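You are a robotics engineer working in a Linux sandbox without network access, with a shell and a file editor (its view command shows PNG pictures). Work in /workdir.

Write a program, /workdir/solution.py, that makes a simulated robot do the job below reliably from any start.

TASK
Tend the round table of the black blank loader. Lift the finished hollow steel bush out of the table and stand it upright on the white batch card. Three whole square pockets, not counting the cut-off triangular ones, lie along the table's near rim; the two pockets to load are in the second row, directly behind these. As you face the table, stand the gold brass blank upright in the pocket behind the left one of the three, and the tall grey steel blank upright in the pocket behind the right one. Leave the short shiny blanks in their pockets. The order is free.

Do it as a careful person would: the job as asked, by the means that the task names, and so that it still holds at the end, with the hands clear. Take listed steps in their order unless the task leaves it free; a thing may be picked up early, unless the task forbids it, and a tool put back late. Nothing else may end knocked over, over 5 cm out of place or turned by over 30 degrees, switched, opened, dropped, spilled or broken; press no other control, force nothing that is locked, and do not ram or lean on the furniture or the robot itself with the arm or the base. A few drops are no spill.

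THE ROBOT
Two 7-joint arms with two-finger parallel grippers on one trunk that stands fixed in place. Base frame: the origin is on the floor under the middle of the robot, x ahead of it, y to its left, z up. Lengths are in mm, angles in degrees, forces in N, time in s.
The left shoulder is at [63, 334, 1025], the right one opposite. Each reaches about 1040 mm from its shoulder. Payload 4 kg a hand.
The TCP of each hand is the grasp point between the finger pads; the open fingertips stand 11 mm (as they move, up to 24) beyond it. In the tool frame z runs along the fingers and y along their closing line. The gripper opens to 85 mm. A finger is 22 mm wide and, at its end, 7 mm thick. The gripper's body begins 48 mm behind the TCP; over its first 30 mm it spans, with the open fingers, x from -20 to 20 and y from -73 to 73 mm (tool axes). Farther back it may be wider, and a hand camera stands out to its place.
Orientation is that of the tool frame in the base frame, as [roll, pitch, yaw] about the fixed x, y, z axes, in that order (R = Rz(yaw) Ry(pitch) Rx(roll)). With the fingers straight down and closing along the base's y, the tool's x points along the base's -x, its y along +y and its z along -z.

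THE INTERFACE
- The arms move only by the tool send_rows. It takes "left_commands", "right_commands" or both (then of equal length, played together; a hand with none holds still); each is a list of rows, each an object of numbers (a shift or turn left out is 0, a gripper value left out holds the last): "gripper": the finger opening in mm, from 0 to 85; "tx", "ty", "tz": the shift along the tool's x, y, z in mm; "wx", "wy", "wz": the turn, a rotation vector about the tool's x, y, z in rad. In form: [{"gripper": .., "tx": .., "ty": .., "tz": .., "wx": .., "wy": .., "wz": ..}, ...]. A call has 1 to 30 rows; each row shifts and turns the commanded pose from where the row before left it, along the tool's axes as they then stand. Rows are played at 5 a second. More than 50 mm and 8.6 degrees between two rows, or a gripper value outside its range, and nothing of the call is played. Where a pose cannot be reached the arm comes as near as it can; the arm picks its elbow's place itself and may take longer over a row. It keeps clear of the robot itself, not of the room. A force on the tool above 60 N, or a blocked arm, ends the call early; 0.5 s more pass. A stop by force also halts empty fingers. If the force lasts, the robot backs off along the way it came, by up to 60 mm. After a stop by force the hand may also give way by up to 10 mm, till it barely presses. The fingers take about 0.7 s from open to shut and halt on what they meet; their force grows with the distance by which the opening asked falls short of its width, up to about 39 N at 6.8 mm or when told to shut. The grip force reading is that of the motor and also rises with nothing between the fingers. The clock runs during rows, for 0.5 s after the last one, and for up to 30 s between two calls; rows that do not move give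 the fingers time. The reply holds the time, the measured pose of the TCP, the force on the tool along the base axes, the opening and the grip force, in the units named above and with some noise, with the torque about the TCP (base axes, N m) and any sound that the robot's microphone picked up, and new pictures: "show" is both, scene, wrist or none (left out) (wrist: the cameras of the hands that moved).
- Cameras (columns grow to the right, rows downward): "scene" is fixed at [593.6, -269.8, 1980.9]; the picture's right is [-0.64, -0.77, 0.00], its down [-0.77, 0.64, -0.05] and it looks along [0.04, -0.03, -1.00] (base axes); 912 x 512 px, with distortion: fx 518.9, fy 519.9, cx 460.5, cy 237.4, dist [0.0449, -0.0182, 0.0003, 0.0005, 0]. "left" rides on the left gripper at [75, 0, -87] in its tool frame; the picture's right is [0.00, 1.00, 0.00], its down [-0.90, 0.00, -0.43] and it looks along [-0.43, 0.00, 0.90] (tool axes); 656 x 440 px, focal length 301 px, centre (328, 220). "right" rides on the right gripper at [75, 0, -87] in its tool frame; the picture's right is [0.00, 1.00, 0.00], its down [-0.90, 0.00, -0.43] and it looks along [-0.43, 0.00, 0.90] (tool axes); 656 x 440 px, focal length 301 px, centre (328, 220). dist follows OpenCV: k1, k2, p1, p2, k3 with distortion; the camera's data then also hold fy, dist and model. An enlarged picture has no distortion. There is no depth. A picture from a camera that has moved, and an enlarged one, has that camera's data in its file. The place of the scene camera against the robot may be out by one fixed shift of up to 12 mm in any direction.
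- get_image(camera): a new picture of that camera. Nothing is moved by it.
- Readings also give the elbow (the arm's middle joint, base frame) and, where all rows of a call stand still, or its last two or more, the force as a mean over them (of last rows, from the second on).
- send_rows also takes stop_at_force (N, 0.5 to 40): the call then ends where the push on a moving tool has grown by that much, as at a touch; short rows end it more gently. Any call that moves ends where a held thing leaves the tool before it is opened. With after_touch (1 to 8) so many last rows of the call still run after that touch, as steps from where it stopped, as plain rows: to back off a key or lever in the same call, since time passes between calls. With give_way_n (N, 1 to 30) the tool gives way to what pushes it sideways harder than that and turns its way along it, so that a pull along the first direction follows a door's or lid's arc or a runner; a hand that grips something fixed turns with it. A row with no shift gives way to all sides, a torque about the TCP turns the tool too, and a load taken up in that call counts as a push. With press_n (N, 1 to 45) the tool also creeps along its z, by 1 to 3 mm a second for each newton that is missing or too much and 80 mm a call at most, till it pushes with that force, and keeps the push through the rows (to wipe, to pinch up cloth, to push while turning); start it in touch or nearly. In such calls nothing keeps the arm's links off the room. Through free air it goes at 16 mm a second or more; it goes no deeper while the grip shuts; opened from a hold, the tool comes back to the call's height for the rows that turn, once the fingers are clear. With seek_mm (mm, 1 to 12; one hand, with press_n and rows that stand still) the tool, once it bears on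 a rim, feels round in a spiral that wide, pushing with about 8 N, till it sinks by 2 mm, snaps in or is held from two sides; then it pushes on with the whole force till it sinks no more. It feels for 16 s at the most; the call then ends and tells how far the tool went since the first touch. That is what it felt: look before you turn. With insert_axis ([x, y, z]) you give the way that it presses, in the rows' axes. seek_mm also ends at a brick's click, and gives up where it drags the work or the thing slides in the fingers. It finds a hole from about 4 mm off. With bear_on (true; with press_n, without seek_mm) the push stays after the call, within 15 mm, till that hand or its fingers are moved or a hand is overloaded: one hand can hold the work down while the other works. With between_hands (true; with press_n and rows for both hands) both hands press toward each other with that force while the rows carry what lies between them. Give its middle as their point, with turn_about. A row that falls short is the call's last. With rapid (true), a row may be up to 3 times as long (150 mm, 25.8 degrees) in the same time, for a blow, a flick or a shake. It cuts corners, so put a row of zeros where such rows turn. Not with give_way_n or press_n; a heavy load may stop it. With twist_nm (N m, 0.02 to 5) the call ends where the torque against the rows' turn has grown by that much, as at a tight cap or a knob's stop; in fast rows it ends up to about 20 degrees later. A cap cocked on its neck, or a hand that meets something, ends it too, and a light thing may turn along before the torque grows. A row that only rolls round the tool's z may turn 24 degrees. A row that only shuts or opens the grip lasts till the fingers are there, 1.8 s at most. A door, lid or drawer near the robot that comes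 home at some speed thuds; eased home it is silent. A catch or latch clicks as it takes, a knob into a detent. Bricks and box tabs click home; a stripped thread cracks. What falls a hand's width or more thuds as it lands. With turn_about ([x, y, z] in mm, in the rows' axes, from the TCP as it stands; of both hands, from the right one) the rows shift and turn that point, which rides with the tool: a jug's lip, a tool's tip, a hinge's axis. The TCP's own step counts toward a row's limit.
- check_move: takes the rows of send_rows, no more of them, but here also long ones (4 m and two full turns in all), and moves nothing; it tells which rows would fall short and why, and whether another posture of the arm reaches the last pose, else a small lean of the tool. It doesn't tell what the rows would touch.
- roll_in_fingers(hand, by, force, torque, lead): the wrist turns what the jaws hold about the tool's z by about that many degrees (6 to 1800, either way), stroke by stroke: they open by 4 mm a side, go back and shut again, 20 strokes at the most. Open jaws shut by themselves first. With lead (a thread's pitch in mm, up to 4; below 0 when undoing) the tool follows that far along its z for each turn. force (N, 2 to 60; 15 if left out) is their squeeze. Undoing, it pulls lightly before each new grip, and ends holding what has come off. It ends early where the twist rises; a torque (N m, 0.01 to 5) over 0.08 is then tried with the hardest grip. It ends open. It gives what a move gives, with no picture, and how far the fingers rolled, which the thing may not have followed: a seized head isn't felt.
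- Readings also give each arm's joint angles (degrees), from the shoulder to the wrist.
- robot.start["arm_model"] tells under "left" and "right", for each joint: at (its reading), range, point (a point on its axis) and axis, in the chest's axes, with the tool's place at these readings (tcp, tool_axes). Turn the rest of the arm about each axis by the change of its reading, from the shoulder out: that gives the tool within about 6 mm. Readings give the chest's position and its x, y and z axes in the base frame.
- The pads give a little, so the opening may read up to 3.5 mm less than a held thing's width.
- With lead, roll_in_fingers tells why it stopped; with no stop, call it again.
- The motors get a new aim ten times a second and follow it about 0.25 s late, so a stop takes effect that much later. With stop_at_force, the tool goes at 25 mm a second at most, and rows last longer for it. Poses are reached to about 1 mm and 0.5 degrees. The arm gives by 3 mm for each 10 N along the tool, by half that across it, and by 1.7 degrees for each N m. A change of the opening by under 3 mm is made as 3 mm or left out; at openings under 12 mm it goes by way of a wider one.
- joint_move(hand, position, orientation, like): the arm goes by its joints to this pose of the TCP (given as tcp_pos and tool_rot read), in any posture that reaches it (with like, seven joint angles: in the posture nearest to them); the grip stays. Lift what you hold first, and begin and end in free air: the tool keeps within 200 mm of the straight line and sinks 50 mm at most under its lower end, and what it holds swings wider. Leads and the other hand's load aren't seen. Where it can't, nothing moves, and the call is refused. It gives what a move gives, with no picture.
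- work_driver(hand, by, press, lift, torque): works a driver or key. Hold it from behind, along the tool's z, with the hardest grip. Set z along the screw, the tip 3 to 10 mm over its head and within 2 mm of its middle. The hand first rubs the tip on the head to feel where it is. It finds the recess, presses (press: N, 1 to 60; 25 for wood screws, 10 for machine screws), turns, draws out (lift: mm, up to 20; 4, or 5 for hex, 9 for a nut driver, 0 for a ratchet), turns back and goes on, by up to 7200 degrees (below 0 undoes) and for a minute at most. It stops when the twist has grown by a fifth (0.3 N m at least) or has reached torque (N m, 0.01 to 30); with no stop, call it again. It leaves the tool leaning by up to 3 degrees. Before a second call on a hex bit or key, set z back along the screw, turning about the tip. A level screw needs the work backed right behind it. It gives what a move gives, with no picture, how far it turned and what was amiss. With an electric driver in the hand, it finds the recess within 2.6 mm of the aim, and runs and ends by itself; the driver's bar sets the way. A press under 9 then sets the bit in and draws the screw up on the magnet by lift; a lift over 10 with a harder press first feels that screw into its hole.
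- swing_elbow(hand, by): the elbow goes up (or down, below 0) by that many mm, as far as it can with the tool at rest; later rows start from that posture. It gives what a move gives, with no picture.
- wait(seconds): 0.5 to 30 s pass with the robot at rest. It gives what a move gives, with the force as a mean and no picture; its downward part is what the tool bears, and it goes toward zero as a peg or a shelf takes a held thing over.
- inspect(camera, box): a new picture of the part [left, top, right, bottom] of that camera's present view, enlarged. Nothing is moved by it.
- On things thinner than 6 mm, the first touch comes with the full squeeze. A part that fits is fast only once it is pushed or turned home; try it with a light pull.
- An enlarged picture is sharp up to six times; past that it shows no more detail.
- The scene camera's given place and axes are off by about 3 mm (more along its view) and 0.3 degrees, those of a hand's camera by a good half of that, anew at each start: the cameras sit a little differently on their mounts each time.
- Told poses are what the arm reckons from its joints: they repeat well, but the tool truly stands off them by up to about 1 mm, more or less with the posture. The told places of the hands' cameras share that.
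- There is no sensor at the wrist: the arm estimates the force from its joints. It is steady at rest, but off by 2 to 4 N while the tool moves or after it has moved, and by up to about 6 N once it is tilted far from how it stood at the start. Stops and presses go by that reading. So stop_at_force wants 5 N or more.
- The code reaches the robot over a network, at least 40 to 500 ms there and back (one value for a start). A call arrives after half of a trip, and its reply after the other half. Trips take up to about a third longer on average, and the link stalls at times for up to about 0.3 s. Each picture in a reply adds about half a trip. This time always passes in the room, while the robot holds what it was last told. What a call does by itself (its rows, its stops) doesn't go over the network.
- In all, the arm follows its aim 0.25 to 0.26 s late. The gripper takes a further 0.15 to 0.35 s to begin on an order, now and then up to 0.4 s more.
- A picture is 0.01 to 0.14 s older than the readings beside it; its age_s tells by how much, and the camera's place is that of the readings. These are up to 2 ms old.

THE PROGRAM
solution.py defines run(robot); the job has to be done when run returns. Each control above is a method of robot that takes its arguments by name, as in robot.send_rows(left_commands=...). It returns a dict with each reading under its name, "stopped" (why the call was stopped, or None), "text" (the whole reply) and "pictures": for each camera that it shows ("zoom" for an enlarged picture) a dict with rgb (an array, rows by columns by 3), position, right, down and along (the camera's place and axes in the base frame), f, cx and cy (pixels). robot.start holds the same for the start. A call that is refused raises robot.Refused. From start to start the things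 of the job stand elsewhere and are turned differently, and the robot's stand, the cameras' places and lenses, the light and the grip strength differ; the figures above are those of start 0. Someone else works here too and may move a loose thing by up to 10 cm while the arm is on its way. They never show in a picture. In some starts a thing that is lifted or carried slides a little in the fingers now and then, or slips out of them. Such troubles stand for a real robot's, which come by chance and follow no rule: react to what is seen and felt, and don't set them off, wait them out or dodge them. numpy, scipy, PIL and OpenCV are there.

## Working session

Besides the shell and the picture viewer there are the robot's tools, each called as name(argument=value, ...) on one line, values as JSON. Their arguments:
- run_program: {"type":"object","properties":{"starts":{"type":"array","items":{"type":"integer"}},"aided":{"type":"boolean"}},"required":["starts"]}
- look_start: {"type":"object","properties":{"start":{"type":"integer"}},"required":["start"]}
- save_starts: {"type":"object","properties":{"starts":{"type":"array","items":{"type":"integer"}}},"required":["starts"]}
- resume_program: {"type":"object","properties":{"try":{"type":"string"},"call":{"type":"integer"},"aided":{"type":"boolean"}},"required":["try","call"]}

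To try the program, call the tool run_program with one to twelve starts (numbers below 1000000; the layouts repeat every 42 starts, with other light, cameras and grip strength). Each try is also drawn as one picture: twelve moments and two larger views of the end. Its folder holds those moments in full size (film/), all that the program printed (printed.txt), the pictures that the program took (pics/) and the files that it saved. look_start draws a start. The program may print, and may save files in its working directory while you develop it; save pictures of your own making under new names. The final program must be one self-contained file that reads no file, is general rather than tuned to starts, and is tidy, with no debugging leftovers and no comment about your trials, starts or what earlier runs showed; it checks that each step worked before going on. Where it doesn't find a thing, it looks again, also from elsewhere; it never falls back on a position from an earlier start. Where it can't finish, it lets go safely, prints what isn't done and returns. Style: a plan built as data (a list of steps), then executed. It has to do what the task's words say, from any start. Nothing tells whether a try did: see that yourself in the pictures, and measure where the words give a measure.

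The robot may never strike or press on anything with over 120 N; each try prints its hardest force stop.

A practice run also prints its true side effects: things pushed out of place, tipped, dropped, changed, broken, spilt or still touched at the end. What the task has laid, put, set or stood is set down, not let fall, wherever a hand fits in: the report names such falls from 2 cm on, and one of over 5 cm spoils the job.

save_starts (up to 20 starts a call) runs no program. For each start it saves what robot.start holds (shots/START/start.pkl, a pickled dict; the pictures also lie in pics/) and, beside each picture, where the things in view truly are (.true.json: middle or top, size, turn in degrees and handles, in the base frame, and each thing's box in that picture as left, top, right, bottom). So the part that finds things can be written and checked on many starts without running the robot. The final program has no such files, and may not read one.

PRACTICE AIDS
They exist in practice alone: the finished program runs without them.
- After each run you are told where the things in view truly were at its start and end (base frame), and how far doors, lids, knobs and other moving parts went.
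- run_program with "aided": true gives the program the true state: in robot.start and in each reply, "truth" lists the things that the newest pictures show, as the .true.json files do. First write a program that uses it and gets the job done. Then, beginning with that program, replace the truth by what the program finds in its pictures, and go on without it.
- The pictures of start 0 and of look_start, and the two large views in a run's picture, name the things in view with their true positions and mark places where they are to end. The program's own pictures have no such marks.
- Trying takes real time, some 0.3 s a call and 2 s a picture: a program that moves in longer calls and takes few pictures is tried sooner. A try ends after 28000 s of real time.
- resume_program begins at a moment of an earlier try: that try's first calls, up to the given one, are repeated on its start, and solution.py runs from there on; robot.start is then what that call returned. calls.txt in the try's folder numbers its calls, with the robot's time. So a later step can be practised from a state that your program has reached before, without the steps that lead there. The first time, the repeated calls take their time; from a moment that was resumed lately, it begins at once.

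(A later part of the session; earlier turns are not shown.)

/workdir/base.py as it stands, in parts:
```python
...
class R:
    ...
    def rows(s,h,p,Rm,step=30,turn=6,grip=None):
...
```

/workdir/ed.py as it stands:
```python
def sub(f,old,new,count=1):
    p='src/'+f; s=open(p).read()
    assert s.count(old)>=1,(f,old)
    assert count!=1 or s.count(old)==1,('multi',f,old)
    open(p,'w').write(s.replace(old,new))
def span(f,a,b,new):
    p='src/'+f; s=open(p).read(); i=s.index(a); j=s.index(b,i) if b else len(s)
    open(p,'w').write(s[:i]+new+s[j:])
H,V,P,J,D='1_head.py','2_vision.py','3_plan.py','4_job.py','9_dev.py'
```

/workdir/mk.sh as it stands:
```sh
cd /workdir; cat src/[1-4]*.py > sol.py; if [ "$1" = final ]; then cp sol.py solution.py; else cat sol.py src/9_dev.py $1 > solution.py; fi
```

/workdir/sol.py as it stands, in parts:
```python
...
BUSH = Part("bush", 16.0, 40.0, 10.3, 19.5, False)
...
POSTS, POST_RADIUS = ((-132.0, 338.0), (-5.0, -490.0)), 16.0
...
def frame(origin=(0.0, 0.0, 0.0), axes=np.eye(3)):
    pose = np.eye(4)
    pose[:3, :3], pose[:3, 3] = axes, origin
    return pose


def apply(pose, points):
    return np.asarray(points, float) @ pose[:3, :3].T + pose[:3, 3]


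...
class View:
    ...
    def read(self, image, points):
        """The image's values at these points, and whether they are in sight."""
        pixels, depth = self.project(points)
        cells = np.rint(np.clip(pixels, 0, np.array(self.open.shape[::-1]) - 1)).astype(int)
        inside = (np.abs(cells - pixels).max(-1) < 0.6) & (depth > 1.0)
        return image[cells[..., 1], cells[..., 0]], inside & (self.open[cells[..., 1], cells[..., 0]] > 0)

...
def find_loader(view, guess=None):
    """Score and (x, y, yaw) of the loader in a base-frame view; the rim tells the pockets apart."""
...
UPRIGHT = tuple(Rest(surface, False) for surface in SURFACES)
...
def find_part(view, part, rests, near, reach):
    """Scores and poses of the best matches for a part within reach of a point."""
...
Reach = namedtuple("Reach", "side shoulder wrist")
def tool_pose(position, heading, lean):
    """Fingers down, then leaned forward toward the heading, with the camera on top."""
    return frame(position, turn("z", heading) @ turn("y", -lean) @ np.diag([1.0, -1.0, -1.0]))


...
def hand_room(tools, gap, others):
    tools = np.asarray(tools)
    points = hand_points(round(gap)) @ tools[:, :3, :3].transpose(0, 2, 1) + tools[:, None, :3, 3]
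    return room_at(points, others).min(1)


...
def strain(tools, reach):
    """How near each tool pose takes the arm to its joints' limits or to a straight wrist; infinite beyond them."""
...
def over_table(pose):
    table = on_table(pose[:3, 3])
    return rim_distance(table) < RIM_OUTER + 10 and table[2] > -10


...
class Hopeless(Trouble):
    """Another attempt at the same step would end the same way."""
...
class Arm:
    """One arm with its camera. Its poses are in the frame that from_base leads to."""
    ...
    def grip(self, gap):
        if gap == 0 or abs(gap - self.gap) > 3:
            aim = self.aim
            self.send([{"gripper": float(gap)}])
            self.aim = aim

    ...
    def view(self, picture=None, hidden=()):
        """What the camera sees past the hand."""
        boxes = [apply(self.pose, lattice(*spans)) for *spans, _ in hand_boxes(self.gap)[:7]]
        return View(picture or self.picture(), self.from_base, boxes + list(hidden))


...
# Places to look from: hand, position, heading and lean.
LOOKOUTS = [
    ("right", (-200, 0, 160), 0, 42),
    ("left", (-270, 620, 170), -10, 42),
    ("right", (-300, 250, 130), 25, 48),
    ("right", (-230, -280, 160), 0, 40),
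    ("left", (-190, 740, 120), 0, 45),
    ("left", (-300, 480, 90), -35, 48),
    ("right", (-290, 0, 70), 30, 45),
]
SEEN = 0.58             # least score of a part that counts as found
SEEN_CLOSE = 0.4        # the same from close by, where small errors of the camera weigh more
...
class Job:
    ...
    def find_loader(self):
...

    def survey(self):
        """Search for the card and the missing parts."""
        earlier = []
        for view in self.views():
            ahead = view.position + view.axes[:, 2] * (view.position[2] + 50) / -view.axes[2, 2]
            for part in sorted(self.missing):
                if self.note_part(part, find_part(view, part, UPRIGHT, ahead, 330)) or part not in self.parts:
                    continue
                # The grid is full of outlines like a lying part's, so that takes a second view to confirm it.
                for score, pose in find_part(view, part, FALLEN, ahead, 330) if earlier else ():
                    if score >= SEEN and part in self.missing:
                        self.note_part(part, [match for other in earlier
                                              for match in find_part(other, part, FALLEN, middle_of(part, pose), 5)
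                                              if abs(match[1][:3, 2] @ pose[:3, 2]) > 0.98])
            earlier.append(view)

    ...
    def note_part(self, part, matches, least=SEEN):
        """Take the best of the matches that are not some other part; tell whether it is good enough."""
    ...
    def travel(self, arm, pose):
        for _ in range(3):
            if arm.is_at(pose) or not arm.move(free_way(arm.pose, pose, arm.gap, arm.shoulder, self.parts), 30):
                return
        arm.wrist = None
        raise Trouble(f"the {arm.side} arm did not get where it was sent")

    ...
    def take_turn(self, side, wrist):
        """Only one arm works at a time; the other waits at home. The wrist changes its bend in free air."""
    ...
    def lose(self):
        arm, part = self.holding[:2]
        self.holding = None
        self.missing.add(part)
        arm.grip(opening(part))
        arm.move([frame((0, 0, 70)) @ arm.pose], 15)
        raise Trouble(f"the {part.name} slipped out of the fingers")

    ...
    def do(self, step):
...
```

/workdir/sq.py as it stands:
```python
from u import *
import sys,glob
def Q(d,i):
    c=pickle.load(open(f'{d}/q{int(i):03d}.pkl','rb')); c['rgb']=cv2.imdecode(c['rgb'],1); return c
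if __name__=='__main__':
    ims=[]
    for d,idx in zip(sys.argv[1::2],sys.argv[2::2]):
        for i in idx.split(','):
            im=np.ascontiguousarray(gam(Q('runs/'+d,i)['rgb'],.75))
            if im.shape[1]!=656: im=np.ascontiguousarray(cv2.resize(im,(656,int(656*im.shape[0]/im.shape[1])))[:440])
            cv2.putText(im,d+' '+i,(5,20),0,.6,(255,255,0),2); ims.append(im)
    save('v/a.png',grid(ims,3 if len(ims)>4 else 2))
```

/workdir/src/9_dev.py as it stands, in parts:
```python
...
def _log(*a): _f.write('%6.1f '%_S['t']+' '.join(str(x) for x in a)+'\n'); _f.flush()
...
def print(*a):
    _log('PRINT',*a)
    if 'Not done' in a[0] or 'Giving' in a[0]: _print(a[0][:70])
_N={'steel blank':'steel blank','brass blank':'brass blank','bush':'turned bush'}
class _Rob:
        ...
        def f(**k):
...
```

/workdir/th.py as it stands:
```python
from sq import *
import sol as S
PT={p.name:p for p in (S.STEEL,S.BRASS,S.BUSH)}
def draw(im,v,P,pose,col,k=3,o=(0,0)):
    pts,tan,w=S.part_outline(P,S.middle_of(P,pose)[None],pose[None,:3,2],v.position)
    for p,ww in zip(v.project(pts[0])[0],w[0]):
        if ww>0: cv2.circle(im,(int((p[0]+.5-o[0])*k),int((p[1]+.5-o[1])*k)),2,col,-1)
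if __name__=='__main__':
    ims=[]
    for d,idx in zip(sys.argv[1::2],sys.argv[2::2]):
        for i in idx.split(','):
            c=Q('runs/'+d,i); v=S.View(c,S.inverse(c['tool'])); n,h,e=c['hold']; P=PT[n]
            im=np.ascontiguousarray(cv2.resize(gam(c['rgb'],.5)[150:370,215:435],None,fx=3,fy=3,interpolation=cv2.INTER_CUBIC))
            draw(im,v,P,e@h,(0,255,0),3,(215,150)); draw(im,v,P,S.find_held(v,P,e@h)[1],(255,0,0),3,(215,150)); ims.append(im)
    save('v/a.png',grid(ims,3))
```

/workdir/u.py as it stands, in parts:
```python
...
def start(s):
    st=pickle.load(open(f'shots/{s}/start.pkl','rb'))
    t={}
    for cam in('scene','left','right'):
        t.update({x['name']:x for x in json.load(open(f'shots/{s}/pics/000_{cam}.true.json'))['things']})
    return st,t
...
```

```bash
cd /workdir && sed -n 180,225p runs/010_start2/log.txt | cut -c1-260
```

```text
 209.0 #145 r send 2 [-207.2  455.9  -43.8] az 45 ln 63 g 29.7 F [-0.1  0.2 -9. ] q [ 38  46   0 121   8 -50  -2] el [242 184 293] HELDERR [-0.9  1.6 -0.5] tilt 0/0  
 209.0     find_held pic 63 0.80 d [ 0.1 -0.  -0.5] ang 0.5 (0.3s)
 210.8 #147 r send 2 [-207.3  425.4  -44.7] az 45 ln 63 g 29.7 F [ 0.7  1.6 -8.3] q [ 34  45   0 124  12 -53  -3] el [251 166 296] HELDERR [0.2 1.1 0.4] tilt 0/0  
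 210.8     find_held pic 64 0.80 d [ 0.1 -0.  -0.3] ang 0.5 (0.3s)
 212.4 #149 r send 2 [-207.3  395.7  -44.9] az 45 ln 63 g 29.7 F [ 1.1  1.5 -9. ] q [ 30  45   1 127  16 -55  -3] el [258 149 298] HELDERR [0.1 0.9 0.6] tilt 1/0  
 212.4     find_held pic 65 0.79 d [ 0.5 -0.2 -0.1] ang 0.5 (0.3s)
 214.0 #151 r send 2 [-206.9  366.3  -43.9] az 45 ln 63 g 29.7 F [ 0.2  2.2 -8.4] q [ 26  44   1 130  21 -58  -3] el [267 128 300] HELDERR [ 0.1  1.4 -0.4] tilt 0/0  
 214.0     find_held pic 66 0.78 d [ 0.1 -0.6 -0.3] ang 0.2 (0.3s)
 215.8 #153 r send 2 [-207.1  342.7  -44.7] az 50 ln 63 g 29.7 F [-0.2  1.4 -7.8] q [ 16  44  -2 129  33 -57  -2] el [284  81 300] HELDERR [-0.6  1.3  0.4] tilt 0/0  
 215.8     find_held pic 67 0.85 d [ 0.3 -0.3 -0.1] ang 0.0 (0.3s)
 217.6 #155 r send 3 [-206.9  298.2  -43.2] az 50 ln 63 g 29.7 F [ 0.3  1.7 -8. ] q [  9  44  -1 131  41 -59  -3] el [290  45 302] HELDERR [ 0.3  1.  -0.1] tilt 0/0  
 217.6     find_held pic 68 0.87 d [ 0.3  0.1 -0.6] ang 0.2 (0.3s)
 220.2 #157 r send 6 [-206.1  208.3  -43.9] az 50 ln 63 g 29.7 F [ 1.1  2.4 -8.7] q [ -4  44   3 132  59 -62  -5] el [292 -23 302] HELDERR [-0.3  1.4 -0.4] tilt 0/0  
 220.2     find_held pic 69 0.90 d [0.2 0.2 0.3] ang 0.0 (0.4s)
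 222.5 #159 r send 5 [-207.   133.2  -44.1] az 50 ln 63 g 29.7 F [  0.5   1.5 -10.3] q [-15  45   6 129  73 -65  -8] el [285 -79 298] HELDERR [ 0.4  0.7 -0.2] tilt 0/0  
 222.5     find_held pic 70 0.89 d [ 0.5  0.1 -0.2] ang 0.0 (0.4s)
 224.6 #161 r send 4 [-206.3  134.1   34.5] az 50 ln 63 g 29.7 F [ 0.7  2.9 -8.2] q [-14  31   6 128  81 -60 -24] el [210 -55 360] HELDERR [0.1 1.3 0.2] tilt 0/0  
 224.6     find_held pic 71 0.94 d [ 0.1 -0.3  0.3] ang 0.0 (0.3s)
 227.8 #163 r send 10 [-139.4  133.8   33.7] az 42 ln 70 g 29.7 F [ 0.7  0.7 -9.6] q [-11  38   6 125  63 -65 -10] el [256 -52 330] HELDERR [ 0.   0.9 -0.7] tilt 10/10  
 228.7 #164 r send 1 [-138.8  133.4   32.8] az 41 ln 74 g 29.7 F [ 0.9  0.9 -9.3] q [-12  41   5 126  60 -70  -2] el [271 -58 316] HELDERR [-0.1  1.6  0. ] tilt 15/15  
 228.7     find_held pic 72 0.90 d [ 0.5 -0.3 -0.8] ang 0.0 (0.3s)
 231.5 #166 r send 8 [-93.1 122.8  45.3] az 32 ln 76 g 29.7 F [ 0.3  1.8 -8.9] q [ -8  41   3 125  46 -66  -3] el [272 -41 318] HELDERR [0.5 1.5 0.2] tilt 15/15  
 231.5     find_held pic 73 0.89 d [ 0.4 -0.2 -0.6] ang 0.0 (0.4s)
 233.6 #168 r send 4 [-77.9 106.4  49. ] az 32 ln 76 g 29.7 F [ 2.3  1.7 -7.9] q [-10  41   4 121  49 -65  -6] el [271 -50 317] HELDERR [0.  1.1 0.5] tilt 15/15  
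 233.6     find_held pic 74 0.91 d [ 0.   0.3 -0. ] ang 0.2 (0.4s)
 236.1 #170 r send 6 [-43.8  88.5  58.6] az 32 ln 76 g 29.7 F [ 0.3  1.1 -8.2] q [-11  42   4 114  53 -62 -13] el [274 -55 313] HELDERR [-0.2  1.1 -0. ] tilt 15/15  
 236.1     find_held pic 75 0.89 d [ 0.1 -0.1 -0.9] ang 0.2 (0.4s)
 238.0 #172 r send 3 [-22.7  89.2  65.7] az 32 ln 76 g 29.7 F [-1.1  0.5 -2.9] q [-11  42   4 110  55 -59 -17] el [278 -56 310] HELDERR [-25.2   0.7 -24.7] tilt 30/15  
 238.0     find_held pic 76 0.52 d [-23.6   0.1 -47.2] ang 0.0 (0.4s)
 238.0 PRINT brass blank to the left pocket: there is no clear way on with the brass blank
 240.1 #174 r send 30 [-22.4  89.3  65.8] az 32 ln 76 g 30.4 F [ 0.3  0.9 -4.7] q [-11  43   4 110  55 -60 -16] el [279 -57 309] HELDERR [-2.1  0.8 22.6] tilt 31/15 STOP  the force on the tool changed by as muc 
 241.4 #175 r send 30 [-22.3  89.2  65.8] az 32 ln 76 g 30.4 F [ 0.2  1.2 -5.7] q [-11  43   4 109  55 -60 -16] el [279 -58 309] HELDERR [-2.1  1.  22.6] tilt 31/15 STOP  the force on the tool changed by as muc 
 242.7 #176 r send 1 [-22.3  89.2  66. ] az 32 ln 76 g 50.0 F [ 0.   0.8 -4.2] q [-11  43   4 109  55 -60 -16] el [279 -58 309] HELDERR [-2.2  1.  22.4] tilt 31/15  
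 245.1 #177 r send 9 [-84.4  50.3 119.8] az 32 ln 76 g 50.0 F [ 1.2  0.1 -6.8] q [-18  32   5 117  64 -61 -21] el [210 -70 357]   
 248.3 #178 r send 10 [-313.8    5.3  269.4] az 3 ln 52 g 50.0 F [ 0.1 -0.2 -0.8] q [ -46  -25  -16  120  133  -45 -126] el [-129  130  380]   
 249.1 #179 r send 1 [-337.1   -0.   284.1] az -0 ln 50 g 50.0 F [ 0.2  0.1 -1.6] q [ -50  -28  -16  116  138  -53 -133] el [-134  155  369]   
 257.7 #180 r join 0 [-337.3   -0.2  283.6] az 0 ln 50 g 50.0 F [-0.7  1.3 -2.4] q [  0 -27   6 117  -4  40   9] el [-191   -3  375]   
 259.8 #181 r send 7 [-199.6   -0.4  160.1] az -0 ln 42 g 50.0 F [ 0.1 -0.4 -0.7] q [  4   1  10 115 -11  22  14] el [ 10  -2 420]   
 261.3 #182 r send 1 [-199.8   -0.5  160.3] az -0 ln 42 g 84.7 F [ 0.4 -0.2 -0.9] q [  4   1  10 115 -11  22  14] el [  9  -2 420]   
 261.3     find_card pic 77 0.35 [-183.5  412.4] err [4.1 1.7 1. ] (0.2s)
 261.3     find_part pic 77 brass blank r330 0.32 [-49.7  67.2  46.7] ax [-0.3 -0.   1. ] err [-18.4 -11.6  10.7] (0.1s)
 263.9 #184 r send 7 [-337.4   -1.   284. ] az 0 ln 50 g 84.7 F [ 0.  -2.1 -0.7] q [  1 -27   7 117  -3  40   8] el [-192   -5  374]   
 264.8 #185 r join 0 [-337.4   -0.8  284.1] az 0 ln 50 g 84.7 F [ 0.2 -2.  -0.4] q [  1 -27   7 117  -3  40   8] el [-191   -5  374]   
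 267.3 #186 l send 9 [-270.   619.7  169.7] az -10 ln 42 g 85.0 F [ 0.2 -0.1 -1.2] q [  9  -8   0 122  -2  25   3] el [-60  12 416]   
 267.3     find_card pic 78 0.99 [-189.5  407.5] err [-1.9 -3.2  1. ] (0.2s)
 267.3     find_part pic 78 brass blank r330 0.13 [-190.   413.8  -56. ] ax [0. 0. 1.] err [-158.4  335.1  -92. ] (0.1s)
```

```bash
cd /workdir && cat u.py && python sq.py 010_start0 49,50,51,52,53,56 && cat runs/010_start0/printed.txt | tail -5
```

```text
import numpy as np, cv2, pickle, json
from PIL import Image
def proj(c,P):
    P=np.asarray(P,float); d=P-np.asarray(c['position'])
    z=d@np.asarray(c['along']); x=d@np.asarray(c['right'])/z; y=d@np.asarray(c['down'])/z
    if c.get('dist') is not None:
        k1,k2,p1,p2,k3=c['dist']; r2=x*x+y*y; g=1+k1*r2+k2*r2*r2+k3*r2**3
        x,y=x*g+2*p1*x*y+p2*(r2+2*x*x), y*g+p1*(r2+2*y*y)+2*p2*x*y
    return np.stack([c['cx']+c['f']*x,c['cy']+c.get('fy',c['f'])*y],-1)
def ray(c,uv):
    uv=np.asarray(uv,float)
    x=(uv[...,0]-c['cx'])/c['f']; y=(uv[...,1]-c['cy'])/c.get('fy',c['f'])
    if c.get('dist') is not None:
        q=cv2.undistortPoints(np.stack([x,y],-1).reshape(-1,1,2),np.eye(3),np.asarray(c['dist'],float)).reshape(uv.shape); x,y=q[...,0],q[...,1]
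    d=x[...,None]*np.asarray(c['right'])+y[...,None]*np.asarray(c['down'])+np.asarray(c['along'])
    return d/np.linalg.norm(d,axis=-1,keepdims=True)
def hit(c,uv,p0,n=(0,0,1)):
    d=ray(c,uv); o=np.asarray(c['position']); n=np.asarray(n,float)
    return o+d*(((np.asarray(p0)-o)@n)/(d@n))[...,None]
def tri(obs):
    A=np.zeros((3,3));b=np.zeros(3)
    for c,uv in obs:
        d=ray(c,uv);M=np.eye(3)-np.outer(d,d);A+=M;b+=M@c['position']
    return np.linalg.solve(A,b)
def ortho(c,o,ex,ey,W,H):
    j,i=np.meshgrid(np.arange(W),np.arange(H))
    P=np.asarray(o)+j[...,None]*np.asarray(ex)+i[...,None]*np.asarray(ey)
    m=proj(c,P).astype(np.float32)
    return cv2.remap(c['rgb'],m[...,0],m[...,1],cv2.INTER_CUBIC)
def start(s):
    st=pickle.load(open(f'shots/{s}/start.pkl','rb'))
    t={}
    for cam in('scene','left','right'):
        t.update({x['name']:x for x in json.load(open(f'shots/{s}/pics/000_{cam}.true.json'))['things']})
    return st,t
def gam(im,g=0.6): return (255*(im/255.)**g).astype(np.uint8)
def save(p,im): Image.fromarray(im).save(p)
def grid(ims,n):
    h=max(i.shape[0] for i in ims);w=max(i.shape[1] for i in ims)
    o=np.zeros((h*((len(ims)+n-1)//n),w*n,3),np.uint8)
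    for k,i in enumerate(ims):
        if i.ndim==2: i=np.dstack([i]*3)
        o[h*(k//n):h*(k//n)+i.shape[0],w*(k%n):w*(k%n)+i.shape[1]]=i
    return o
Not done: bush to the card
```

View /workdir/v/a.png

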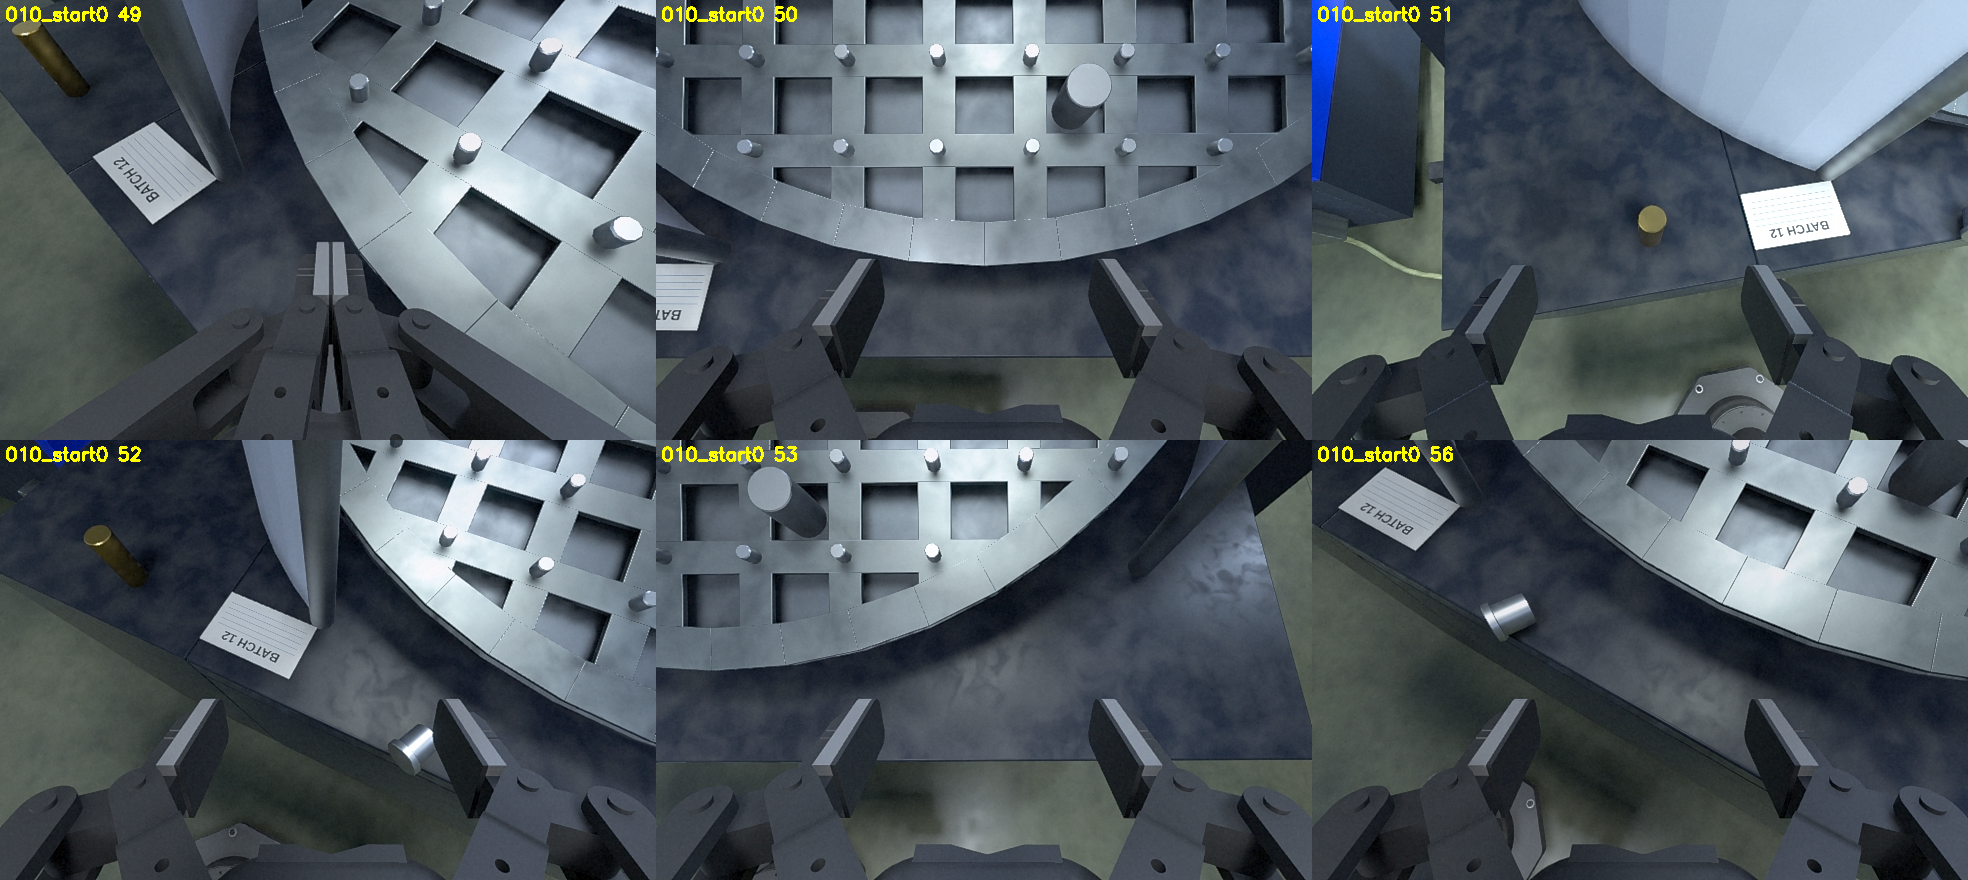

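```bash
cd /workdir && grep -n "r330" runs/010_start0/log.txt | head -24 | cut -c1-200; sed -n 295,358p runs/010_start0/log.txt | cut -c1-200 | grep -v "plan_tr"; cat t3.py | head -40
```

```text
12:  31.4     find_part pic 2 brass blank r330 0.00  (0.0s)
13:  31.4     find_part pic 2 bush r330 0.80 [-19.2  93.5  15.6] ax [-0.3 -0.   1. ] err [ 0.8 -1.9 -0.4] (1.5s)
14:  31.4     find_part pic 2 steel blank r330 0.40 [-104.4    5.6    3.1] ax [-0.3 -0.   1. ] err [  78.5 -508.8   69.1] (1.0s)
19:  39.9     find_part pic 3 brass blank r330 0.83 [-185.4  591.1  -56. ] ax [0. 0. 1.] err [ 0.8 -1.2  0. ] (0.1s)
20:  39.9     find_part pic 3 steel blank r330 0.80 [-182.5  513.6  -66. ] ax [0. 0. 1.] err [ 0.7 -0.8  0. ] (0.9s)
74: 111.7     find_part pic 21 steel blank r330 0.85 [-203.7  -45.   -66. ] ax [0. 0. 1.] err [ 2.2 -1.4  0. ] (1.0s)
170: 219.9     find_part pic 50 bush r330 0.34 [-96.1 -91.1  -5. ] ax [-0.3 -0.   1. ] err [ 147.8 -267.5   73. ] (1.4s)
175: 227.0     find_part pic 51 bush r330 0.40 [ 37.6 695.4 -76. ] ax [0. 0. 1.] err [281.9 519.    2. ] (1.3s)
176: 227.0     find_part pic 51 bush LY r330 0.67 [-138.2  300.   -78.2] ax [0.9 0.4 0. ] err [105.9 123.6  -0.2] (18.1s)
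186: 253.9     find_part pic 52 bush r330 0.33 [-164.5  557.8  -76. ] ax [0. 0. 1.] err [ 79.7 381.4   2. ] (1.2s)
187: 253.9     find_part pic 52 bush LY r330 0.72 [-31.5 266.3  28.6] ax [-0. -1.  0.] err [212.6  89.9 106.6] (21.2s)
207: 283.6     find_part pic 53 bush r330 0.31 [ -38.1 -126.7   29.1] ax [-0.3 -0.   1. ] err [ 205.8 -303.2  107.1] (1.2s)
208: 283.6     find_part pic 53 bush LY r330 0.66 [  96.4 -592.1  -78.2] ax [-0.7 -0.7  0. ] err [ 340.1 -768.5   -0.2] (22.5s)
226: 315.6     find_part pic 54 bush r330 0.31 [ 45.4 706.7 -76. ] ax [0. 0. 1.] err [289.7 530.3   2. ] (1.0s)
227: 315.6     find_part pic 54 bush LY r330 0.70 [ 82.6 843.7 -78.2] ax [-0.4  0.9  0. ] err [326.9 667.2  -0.2] (15.5s)
250: 336.2     find_part pic 55 bush r330 0.30 [-90.2 242.1 -76. ] ax [0. 0. 1.] err [153.9  65.8   2. ] (1.1s)
251: 336.2     find_part pic 55 bush LY r330 0.69 [-144.8  297.8  -78.2] ax [0.7 0.7 0. ] err [ 99.3 121.4  -0.2] (17.7s)
283: 368.5     find_part pic 56 bush r330 0.30 [-70.3 -75.3  20.5] ax [-0.3 -0.   1. ] err [ 173.6 -251.7   98.5] (1.3s)
284: 368.5     find_part pic 56 bush LY r330 0.66 [-153.3   19.9   -4.1] ax [ 0. -1.  0.] err [  90.6 -156.4   73.9] (21.0s)
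366: 454.9     find_part pic 60 bush r330 0.33 [-96.  -90.8  -5. ] ax [-0.3 -0.   1. ] err [ 147.9 -267.2   73. ] (1.3s)
371: 462.2     find_part pic 61 bush r330 0.34 [-158.8  608.6  -76. ] ax [0. 0. 1.] err [ 85.4 432.3   2. ] (1.1s)
372: 462.2     find_part pic 61 bush LY r330 0.65 [-139.3  301.5  -78.2] ax [0.9 0.4 0. ] err [104.8 125.1  -0.2] (16.6s)
382: 487.4     find_part pic 62 bush r330 0.37 [-169.3  557.9  -76. ] ax [0. 0. 1.] err [ 74.9 381.5   2. ] (1.1s)
383: 487.4     find_part pic 62 bush LY r330 0.68 [-126.7  314.9  -78.2] ax [-0.4  0.9 -0. ] err [117.4 138.6  -0.2] (18.1s)
 368.5     find_part pic 56 bush LY r5 0.00  (0.0s)
 368.5     find_part pic 56 bush LY r5 0.63 [-117.2  326.6  -78.2] ax [-0.7 -0.7 -0. ] err [126.9 150.2  -0.2] (0.1s)
 368.5     find_part pic 56 bush LY r5 0.69 [-159.5  341.7  -78.2] ax [-1.   0.2  0. ] err [ 84.6 165.3  -0.2] (0.1s)
 368.5     find_part pic 56 bush LY r5 0.61 [-146.8  332.7  -78.2] ax [0.9 0.5 0. ] err [ 97.3 156.3  -0.2] (0.2s)
 368.5     find_part pic 56 bush LY r5 0.66 [-143.9  349.9  -78.2] ax [ 0.4 -0.9  0. ] err [100.2 173.6  -0.2] (0.1s)
 368.5     find_part pic 56 bush LY r5 0.00  (0.0s)
 368.5     find_part pic 56 bush LY r5 0.00  (0.0s)
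 368.5     find_part pic 56 bush LY r5 0.18 [-149.7  351.1  -78.2] ax [-0.9  0.4  0. ] err [ 94.4 174.7  -0.2] (0.1s)
 368.5     find_part pic 56 bush LY r5 0.72 [-157.6  352.5  -78.2] ax [ 1.  -0.2  0. ] err [ 86.5 176.1  -0.2] (0.1s)
 368.5     find_part pic 56 bush LY r5 0.58 [-144.3  327.8  -78.2] ax [-0.9 -0.5 -0. ] err [ 99.8 151.5  -0.2] (0.1s)
 368.5     find_part pic 56 bush LY r5 0.66 [-143.9  350.1  -78.2] ax [ 0.4 -0.9  0. ] err [100.2 173.7  -0.2] (0.1s)
 368.5     find_part pic 56 bush LY r5 0.00  (0.0s)
 368.5     find_part pic 56 bush LY r5 0.00  (0.0s)
 368.5     find_part pic 56 bush LY r5 0.26 [-162.4  359.3  -78.2] ax [-1.  0.  0.] err [ 81.7 183.   -0.2] (0.1s)
 368.5     find_part pic 56 bush LY r5 0.73 [-156.8  359.2  -78.2] ax [ 1.  -0.2  0. ] err [ 87.3 182.9  -0.2] (0.2s)
 368.5     find_part pic 56 bush LY r5 0.21 [-144.5  369.3  -78.2] ax [ 0.9 -0.3  0. ] err [ 99.6 192.9  -0.2] (0.1s)
 368.5     find_part pic 56 bush LY r5 0.66 [-137.8  351.5  -78.2] ax [ 0.4 -0.9  0. ] err [106.3 175.1  -0.2] (0.1s)
 368.5     find_part pic 56 bush LY r5 0.00  (0.0s)
 368.5     find_part pic 56 bush LY r5 0.00  (0.0s)
 368.5     find_part pic 56 bush LY r5 0.22 [-146.3  367.3  -78.2] ax [-1.   0.2 -0. ] err [ 97.8 191.   -0.2] (0.1s)
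 368.5     find_part pic 56 bush LY r5 0.65 [-145.9   21.1   -2.1] ax [ 0. -1.  0.] err [  98.  -155.3   75.9] (0.3s)
 368.5     find_part pic 56 bush LY r5 0.00  (0.0s)
 368.5     find_part pic 56 bush LY r5 0.40 [-151.4   28.9   -3.6] ax [-1.   0.1 -0.3] err [  92.6 -147.4   74.4] (0.2s)
 368.5     find_part pic 56 bush LY r5 0.64 [-144.4   10.6   -1.7] ax [-1.  -0.  -0.3] err [  99.6 -165.8   76.3] (0.2s)
 368.5     find_part pic 56 bush LY r5 0.00  (0.0s)
 368.5     find_part pic 56 bush LY r5 0.24 [-159.    29.3  -78.2] ax [-1.  -0.3  0. ] err [  84.9 -147.1   -0.2] (0.1s)
 368.5 CHOSE bush right down [-146.6   41.1   -2.3] [-203.   50.  -96.] 14.7
 397.5 #161 r send 10 [-162.   -24.7  110.9] az 71 ln 32 g 85.2 F [-1.4 -1.7 -1.9] q [128 -40 130  76  -3  71 108] el [ 174 -198  326]   
 397.5 FORCED flipped [127.6, -39.7, 130.0, 75.8, -2.8, 71.1, 107.6]
 400.2 #162 r send 10 [-287.8   -7.1  234.6] az 19 ln 47 g 85.2 F [ 0.7 -1.8 -1.4] q [ 85  21 139 116 -62  74  99] el [ 30 153 392]   
 401.6 #163 r send 4 [-339.    -0.   283.8] az 0 ln 50 g 85.2 F [ 0.7 -0.6  0. ] q [ 85  40 159 118 -62  86  74] el [ 41 271 322]   
 404.0 #164 r swin 0 [-339.     0.1  283.7] az 0 ln 50 g 85.2 F [ 0.5 -3.7 -1.2] q [133  29 171 118 -41  55  52] el [-125  165  368]   
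 412.1 #165 r join 0 [-339.4    0.1  284.1] az 0 ln 50 g 85.2 F [-0.1 -1.3 -1.9] q [  0 -27   6 117  -4  40   9] el [-190   -2  375]   
 414.7 #166 r send 10 [-212.2  -17.1  160.4] az 49 ln 39 g 85.2 F [ 1.1 -2.2 -1.7] q [100 -33 103  97  -2  53  82] el [  51 -214  357]   
 416.8 #167 r swin 0 [-212.4  -16.7  160.9] az 48 ln 39 g 85.2 F [ 0.4 -3.4 -1.6] q [117 -19 138  97 -29  59 106] el [  74 -106  400]   
 418.2 #168 r send 4 [-161.3  -23.7  111.4] az 70 ln 32 g 85.2 F [-0.4 -2.1 -1.8] q [132 -37 139  76  -9  71 112] el [ 178 -173  338]   
 418.2 FORCED flipped [131.5, -37.0, 138.6, 75.8, -8.8, 71.4, 112.3]
 419.7 #169 r send 1 [-162.1  -24.1  111.3] az 70 ln 32 g 52.3 F [ 0.1 -1.9 -1.2] q [131 -37 138  76  -9  71 112] el [ 177 -173  339]   
 419.7     find_part pic 57 brass blank r115 0.00  (0.0s)
 419.7     find_part pic 57 bush LY r15 0.59 [-147.    21.7   -2.4] ax [-0. -1. -0.] err [  97.  -154.7   75.6] (0.5s)
 422.2 #171 r send 6 [-157.6   -6.9   48.1] az 70 ln 32 g 52.3 F [ 0.9 -1.8  0.5] q [133 -40 140  83  -9  61 114] el [ 196 -180  325]   
 422.2     find_part pic 58 brass blank r115 0.00  (0.0s)
 422.2     find_part pic 58 bush LY r15 0.50 [-142.6   20.3   -1.2] ax [-1.   0.1 -0.3] err [ 101.4 -156.1   76.8] (0.9s)
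 422.2     find_part pic 58 bush r130 0.32 [-140.   -44.4  -76. ] ax [0. 0. 1.] err [ 103.9 -220.8    2. ] (1.3s)
 427.0 #173 r send 9 [-145.4   11.8   13.6] az 70 ln 32 g 52.3 F [-2.  -1.2 -0.3] q [137 -43 142  85  -8  56 114] el [ 218 -179  310]   
 427.0     find_part pic 59 brass blank r115 0.00  (0.0s)
 427.0     find_part pic 59 bush LY r15 0.42 [-131.1   23.6  -78.2] ax [-0.8 -0.6  0. ] err [ 112.8 -152.7   -0.2] (1.0s)
 427.0     find_part pic 59 bush r130 0.32 [-143.8   29.6    0.8] ax [-0.3 -0.   1. ] err [ 100.2 -146.7   78.8] (1.3s)
 432.1 #175 r send 10 [-162.7  -24.6  111.9] az 70 ln 32 g 52.3 F [ 0.1 -1.6 -0.9] q [132 -36 139  76  -9  71 113] el [ 176 -171  340]   
 432.1 PRINT bush to the ledge: no hand has a clear way with the bush
from th import *
import time
np.set_printoptions(suppress=True,precision=1,linewidth=200)
N={'steel blank':'steel blank','brass blank':'brass blank','bush':'turned bush'}
def one(d):
    n=len(glob.glob(d+'/q*.pkl')); prev=None; out=[]; errs=[]; sup=[]
    for i in range(n):
        c=Q(d,i)
        if c.get('hold') and c['gap']>20:
            P=PT[c['hold'][0]]
            if not prev.get('hold'):
                h=c['hold'][1]; sc,seen=S.find_held(S.View(prev,S.inverse(prev['tool'])),P,h,False)
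                held=h@S.frame((S.apply(S.inverse(h),seen[:3,3])[0],0,0)); ce=seen@S.inverse(held)
                e0=S.apply(S.inverse(prev['tool']@held),prev['truth'][N[P.name]]['centre'])-[0,0,P.height/2]
                out.append(f' grip {i-1} {P.name} {sc:.2f} cam {ce[:3,3]} err {e0}')
            sc,seen=S.find_held(S.View(c,S.inverse(c['tool'])),P,ce@held); now=S.inverse(ce)@seen; x=c['truth'][N[P.name]]
            H=c['tool']@now; e=S.apply(S.inverse(H),x['centre'])-[0,0,P.height/2]; ang=S.angle_between(now[:3,2],held[:3,2])
            dd=S.apply(S.inverse(held),S.middle_of(P,now))-[0,0,P.height/2]; sup.append(sc)
            if np.linalg.norm(dd)>3 or ang>3 or np.linalg.norm(e-e0)>4 or sc<.55:
                out.append(f'   {i} {sc:.2f} d {dd} ang {ang:.0f} err {e} tilt {x["tilt"]}/{S.angle_between(H[:3,2],S.UP):.0f}')
                if sc>.5 and (np.linalg.norm(dd)>3 or ang>3): held=now
            else: errs.append(np.linalg.norm(dd))
        prev=c
    return d+' n %d mean %.1f sup %.2f\n'%(len(errs),np.mean(errs),np.mean(sup))+'\n'.join(out)
if __name__=='__main__':
    from multiprocessing import Pool
    for r in Pool(2).imap(one,sys.argv[1:]): print(r)
```

```bash
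cd /workdir && cat th.py && cat > s1.py <<'EOF'
import sys,re,glob,pickle,numpy as np
np.set_printoptions(suppress=True,precision=0,linewidth=200)
N={'steel blank':'steel blank','brass blank':'brass blank','bush':'turned bush'}
for d in sys.argv[1:]:
    try: L=open(d+'/log.txt').read().split('\n')
    except: continue
    for k,l in enumerate(L):
        m=re.search(r'the (steel blank|brass blank|bush) slipped out',l)
        if not m: continue
        at=[x for x in L[:k] if 'HELDERR' in x or 'left the tool' in x][-1]
        pos=re.search(r'send \d+ (\[.*?\])',at).group(1)
        out=''
        nx=[re.search(r'pic (\d+)',x) for x in L[k:k+400] if 'pic' in x]
        seen=[]
        for p in sorted({int(x.group(1)) for x in nx})[:3]:
            c=pickle.load(open(f'{d}/q{p:03d}.pkl','rb')); t=c['truth'][N[m.group(1)]]
            seen.append('%s t%d'%(np.array(t['centre'])-c['O'],t['tilt']))
        print(d[5:],m.group(1),pos,'->',seen[0],'|',seen[-1])
EOF
python s1.py runs/00[5-9]_* runs/010_*; python - <<'EOF'
import pickle,numpy as np
for s in range(0,30,2):
    try: c=pickle.load(open(f'/workdir/shots/{s}/start.pkl','rb'))['pictures']['scene']
    except Exception as e: continue
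    print(s,np.round(c['position']),np.round(c['along'],2),c['rgb'].shape,round(c['f']))
EOF
```

```text
from sq import *
import sol as S
PT={p.name:p for p in (S.STEEL,S.BRASS,S.BUSH)}
def draw(im,v,P,pose,col,k=3,o=(0,0)):
    pts,tan,w=S.part_outline(P,S.middle_of(P,pose)[None],pose[None,:3,2],v.position)
    for p,ww in zip(v.project(pts[0])[0],w[0]):
        if ww>0: cv2.circle(im,(int((p[0]+.5-o[0])*k),int((p[1]+.5-o[1])*k)),2,col,-1)
if __name__=='__main__':
    ims=[]
    for d,idx in zip(sys.argv[1::2],sys.argv[2::2]):
        for i in idx.split(','):
            c=Q('runs/'+d,i); v=S.View(c,S.inverse(c['tool'])); n,h,e=c['hold']; P=PT[n]
            im=np.ascontiguousarray(cv2.resize(gam(c['rgb'],.5)[150:370,215:435],None,fx=3,fy=3,interpolation=cv2.INTER_CUBIC))
            draw(im,v,P,e@h,(0,255,0),3,(215,150)); draw(im,v,P,S.find_held(v,P,e@h)[1],(255,0,0),3,(215,150)); ims.append(im)
    save('v/a.png',grid(ims,3))
007_start2 bush [-23.8  94.3  65.3] -> [-18.  97.  16.] t15 | [-18.  97.  16.] t15
007_start6 bush [-23.1  95.5  77.2] -> [-18.  97.  16.] t15 | [-18.  97.  16.] t15
007_start6 bush [-202.9   -2.1  -37.7] -> [-204.   50.  -76.] t0 | [-204.   50.  -76.] t0
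007_start8 bush [-207.4  -45.4  -24.8] -> [-205.  -43.  -76.] t0 | [-205.  -43.  -76.] t0
008_start16 bush [-210.1   87.9   19.1] -> [-191.  100.  -76.] t0 | [-159.  186.  -76.] t0
008_start2 brass blank [-179.1   88.6   42.2] -> [-204.   47.  -81.] t90 | [-204.   47.  -81.] t90
008_start24 steel blank [-214.3  231.3  -12.5] -> [-205.  281.  -66.] t0 | [-205.  281.  -66.] t0
008_start4 bush [-24.8  88.4  66.9] -> [-14.  95.  17.] t15 | [-14.  95.  17.] t15
008_start4 brass blank [-215.1  229.7  -26.4] -> [-202.  291.  -56.] t0 | [-202.  291.  -56.] t0
010_start0 steel blank [-209.   -40.7   34.3] -> [-204.  -44.  -66.] t0 | [-208.   30.  -66.] t0
010_start0 bush [-193.8  131.8   48. ] -> [-242.  176.  -78.] t96 | [-242.  176.  -78.] t96
010_start24 steel blank [-206.5  -41.8   34.8] -> [-211.  -49.  -66.] t0 | [-211.  -49.  -66.] t0
010_start24 bush [-207.3  -28.5  -33.3] -> [-180.  -24.  -76.] t0 | [-180.  -24.  -76.] t0
010_start28 brass blank [-210.5  145.3   36.1] -> [-217.  407.  -81.] t90 | [-217.  407.  -81.] t90
010_start5 brass blank [-161.7  143.2   35. ] -> [-173.  143.  -56.] t0 | [-173.  143.  -56.] t0
0 [ 594. -270. 1981.] [ 0.04 -0.03 -1.  ] (512, 912, 3) 519
2 [ 407. -402. 1869.] [ 0.24  0.27 -0.93] (512, 912, 3) 722
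4 [ 519.   84. 2028.] [ 0.04 -0.16 -0.99] (512, 912, 3) 416
6 [ 400. -351. 1943.] [ 0.19  0.24 -0.95] (512, 912, 3) 589
8 [ 468. -106. 1956.] [ 0.12 -0.   -0.99] (512, 912, 3) 667
10 [ 600. -353. 1972.] [-0.17  0.09 -0.98] (512, 912, 3) 412
12 [ 465.   72. 2055.] [ 0.11 -0.15 -0.98] (512, 912, 3) 439
14 [ 484. -262. 1945.] [ 0.19  0.12 -0.98] (512, 912, 3) 722
16 [ 471.  227. 1957.] [ 0.15 -0.26 -0.95] (512, 912, 3) 401
18 [ 372. -136. 2036.] [ 0.21  0.08 -0.98] (512, 912, 3) 722
20 [ 516.   36. 1929.] [ 0.05 -0.19 -0.98] (512, 912, 3) 416
22 [ 398. -415. 1954.] [ 0.21  0.31 -0.93] (512, 912, 3) 671
24 [ 261.  -60. 1901.] [ 0.36 -0.05 -0.93] (512, 912, 3) 630
26 [ 566. -199. 1948.] [ 0.09  0.09 -0.99] (512, 912, 3) 537
28 [ 423. -121. 1939.] [ 0.19 -0.01 -0.98] (512, 912, 3) 623
```

```bash
cd /workdir && rm -rf src_010 && cp -r src src_010 && cat > /tmp/e.py <<'EOF'
import sys; sys.path.insert(0,'/workdir')
from ed import *
span(J,'LOOKOUTS = [','SEEN = ','''LOOKOUTS = [
    ("right", (-200, 0, 160), 0, 42),
    ("left", (-270, 620, 170), -10, 42),
    ("left", (-190, 740, 120), 0, 45),
    ("left", (-285, 540, 110), -10, 28),
    ("right", (-290, 270, 110), 20, 35),
    ("right", (-280, 40, 110), 0, 28),
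    ("right", (-260, -330, 140), -10, 30),
]
''')
sub(J,'''    def survey(self):''','''    def views_round(self, point):
        """Look at a point from close by, straight on and from its sides."""
        arm = self.take_turn("left" if point[1] > POSTS[0][1] else "right", "down")
        poses = np.array([tool_pose(point + (-back, aside, 125), 0, 30)
                          for back, aside in ((80, 0), (80, -110), (80, 110), (130, -60), (130, 60), (160, 0))])
        fit = (hand_room(poses, 85, self.parts) > 15) & np.isfinite(strain(poses, Reach(arm.side, arm.shoulder, "down")))
        for pose in poses[fit][:3]:
            self.travel(arm, pose)
            arm.grip(85)
            yield arm.view()

    def survey(self):''')
EOF
python /tmp/e.py && cat > d1.py <<'EOF'

# ---- dataset of tumbled parts
import json as _js
_D={'rng':None,'arm':False,'done':set(),'n':{},'sets':[]}
_send=Arm.send
class _Drop(Exception): pass
def _s(s,rows,**o):
    j=_S['job']
    if _D['arm'] and j.holding and 'tx' in rows[0] and not o:
        rng=_D['rng']; here=s.pose@j.holding.held; part=j.holding.part
        if here[2,3]>-50:
            P=s.pose.copy()
            for i,r in enumerate(rows):
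                P=P@frame((r['tx'],r['ty'],r['tz']),Rotation.from_rotvec([r['wx'],r['wy'],r['wz']]).as_matrix()); f=(P@j.holding.held)[:3,3]
                if (f[0]>_D['x']) if part!=BUSH or not _D['out'] else (f[0]<_D['x']):
                    r['gripper']=2*part.radius+6.0; _log('FORCED drop',f); _send(s,rows); raise _Drop()
    return _send(s,rows,**o)
Arm.send=_s
_carry=Job.carry
def _cr(s,step,tr):
    if _D['rng'] is None: _D['rng']=np.random.default_rng(int(abs(s.robot.start['left_tcp_pos'][0]*10)))
    rng=_D['rng']; _D['x']=rng.choice([rng.uniform(-195,-155),rng.uniform(-150,-25)]); _D['arm']=True; _D['out']=over_table(tr.stages[0].poses[0])
    if step.part==BUSH: _D['x']+=15
    try: return _carry(s,step,tr)
    except _Drop: _D['arm']=False; s.lose()
    finally: _D['arm']=False
Job.carry=_cr
_sv=Job.survey
def _su(s):
    lost=[p for p in s.missing if p in s.parts]
    if not lost: return _sv(s)
    part=lost[0]; arm=s.take_turn('right','down'); far=[]
    for k in (0,5):
        s.travel(arm,tool_pose(*LOOKOUTS[k][1:])); arm.grip(85); v=arm.view(); far.append(_S['n']-1)
        if s.note_part(part,find_part(v,part,UPRIGHT,np.array([-120,0,-50.]),330)): return
    x=_S['truth'][_N[part.name]]; c=apply(arm.from_base,x['centre']); _log('FORCED tumbled',part.name,c,x['tilt'])
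    s.missing.discard(part); s.parts[part]=frame(c-(0,0,part.height/2)); _D['done'].add(part)
    if c[2]>-120:
        lead=c+np.r_[_D['rng'].uniform(-25,25,2),0]; near=[]
        for v in s.views_round(lead): near.append(_S['n']-1)
        k=4 if c[1]>-100 else 6
        arm=s.take_turn('right','down'); s.travel(arm,tool_pose(*LOOKOUTS[k][1:])); arm.view(); far.append(_S['n']-1)
        _D['sets'].append(dict(part=part.name,far=far,near=near,lead=lead.tolist())); _js.dump(_D['sets'],open('sets.json','w'))
    raise Hopeless('tumbled')
Job.survey=_su
Job.is_blocked=lambda s,st: False
ATTEMPTS=5
def _ex(s,plan):
    s.find_loader()
    for step in plan[:3]: s.do(step)
Job.execute=_ex
EOF
sh mk.sh d1.py && python -c "import solution"
```

```text
(no output)
```

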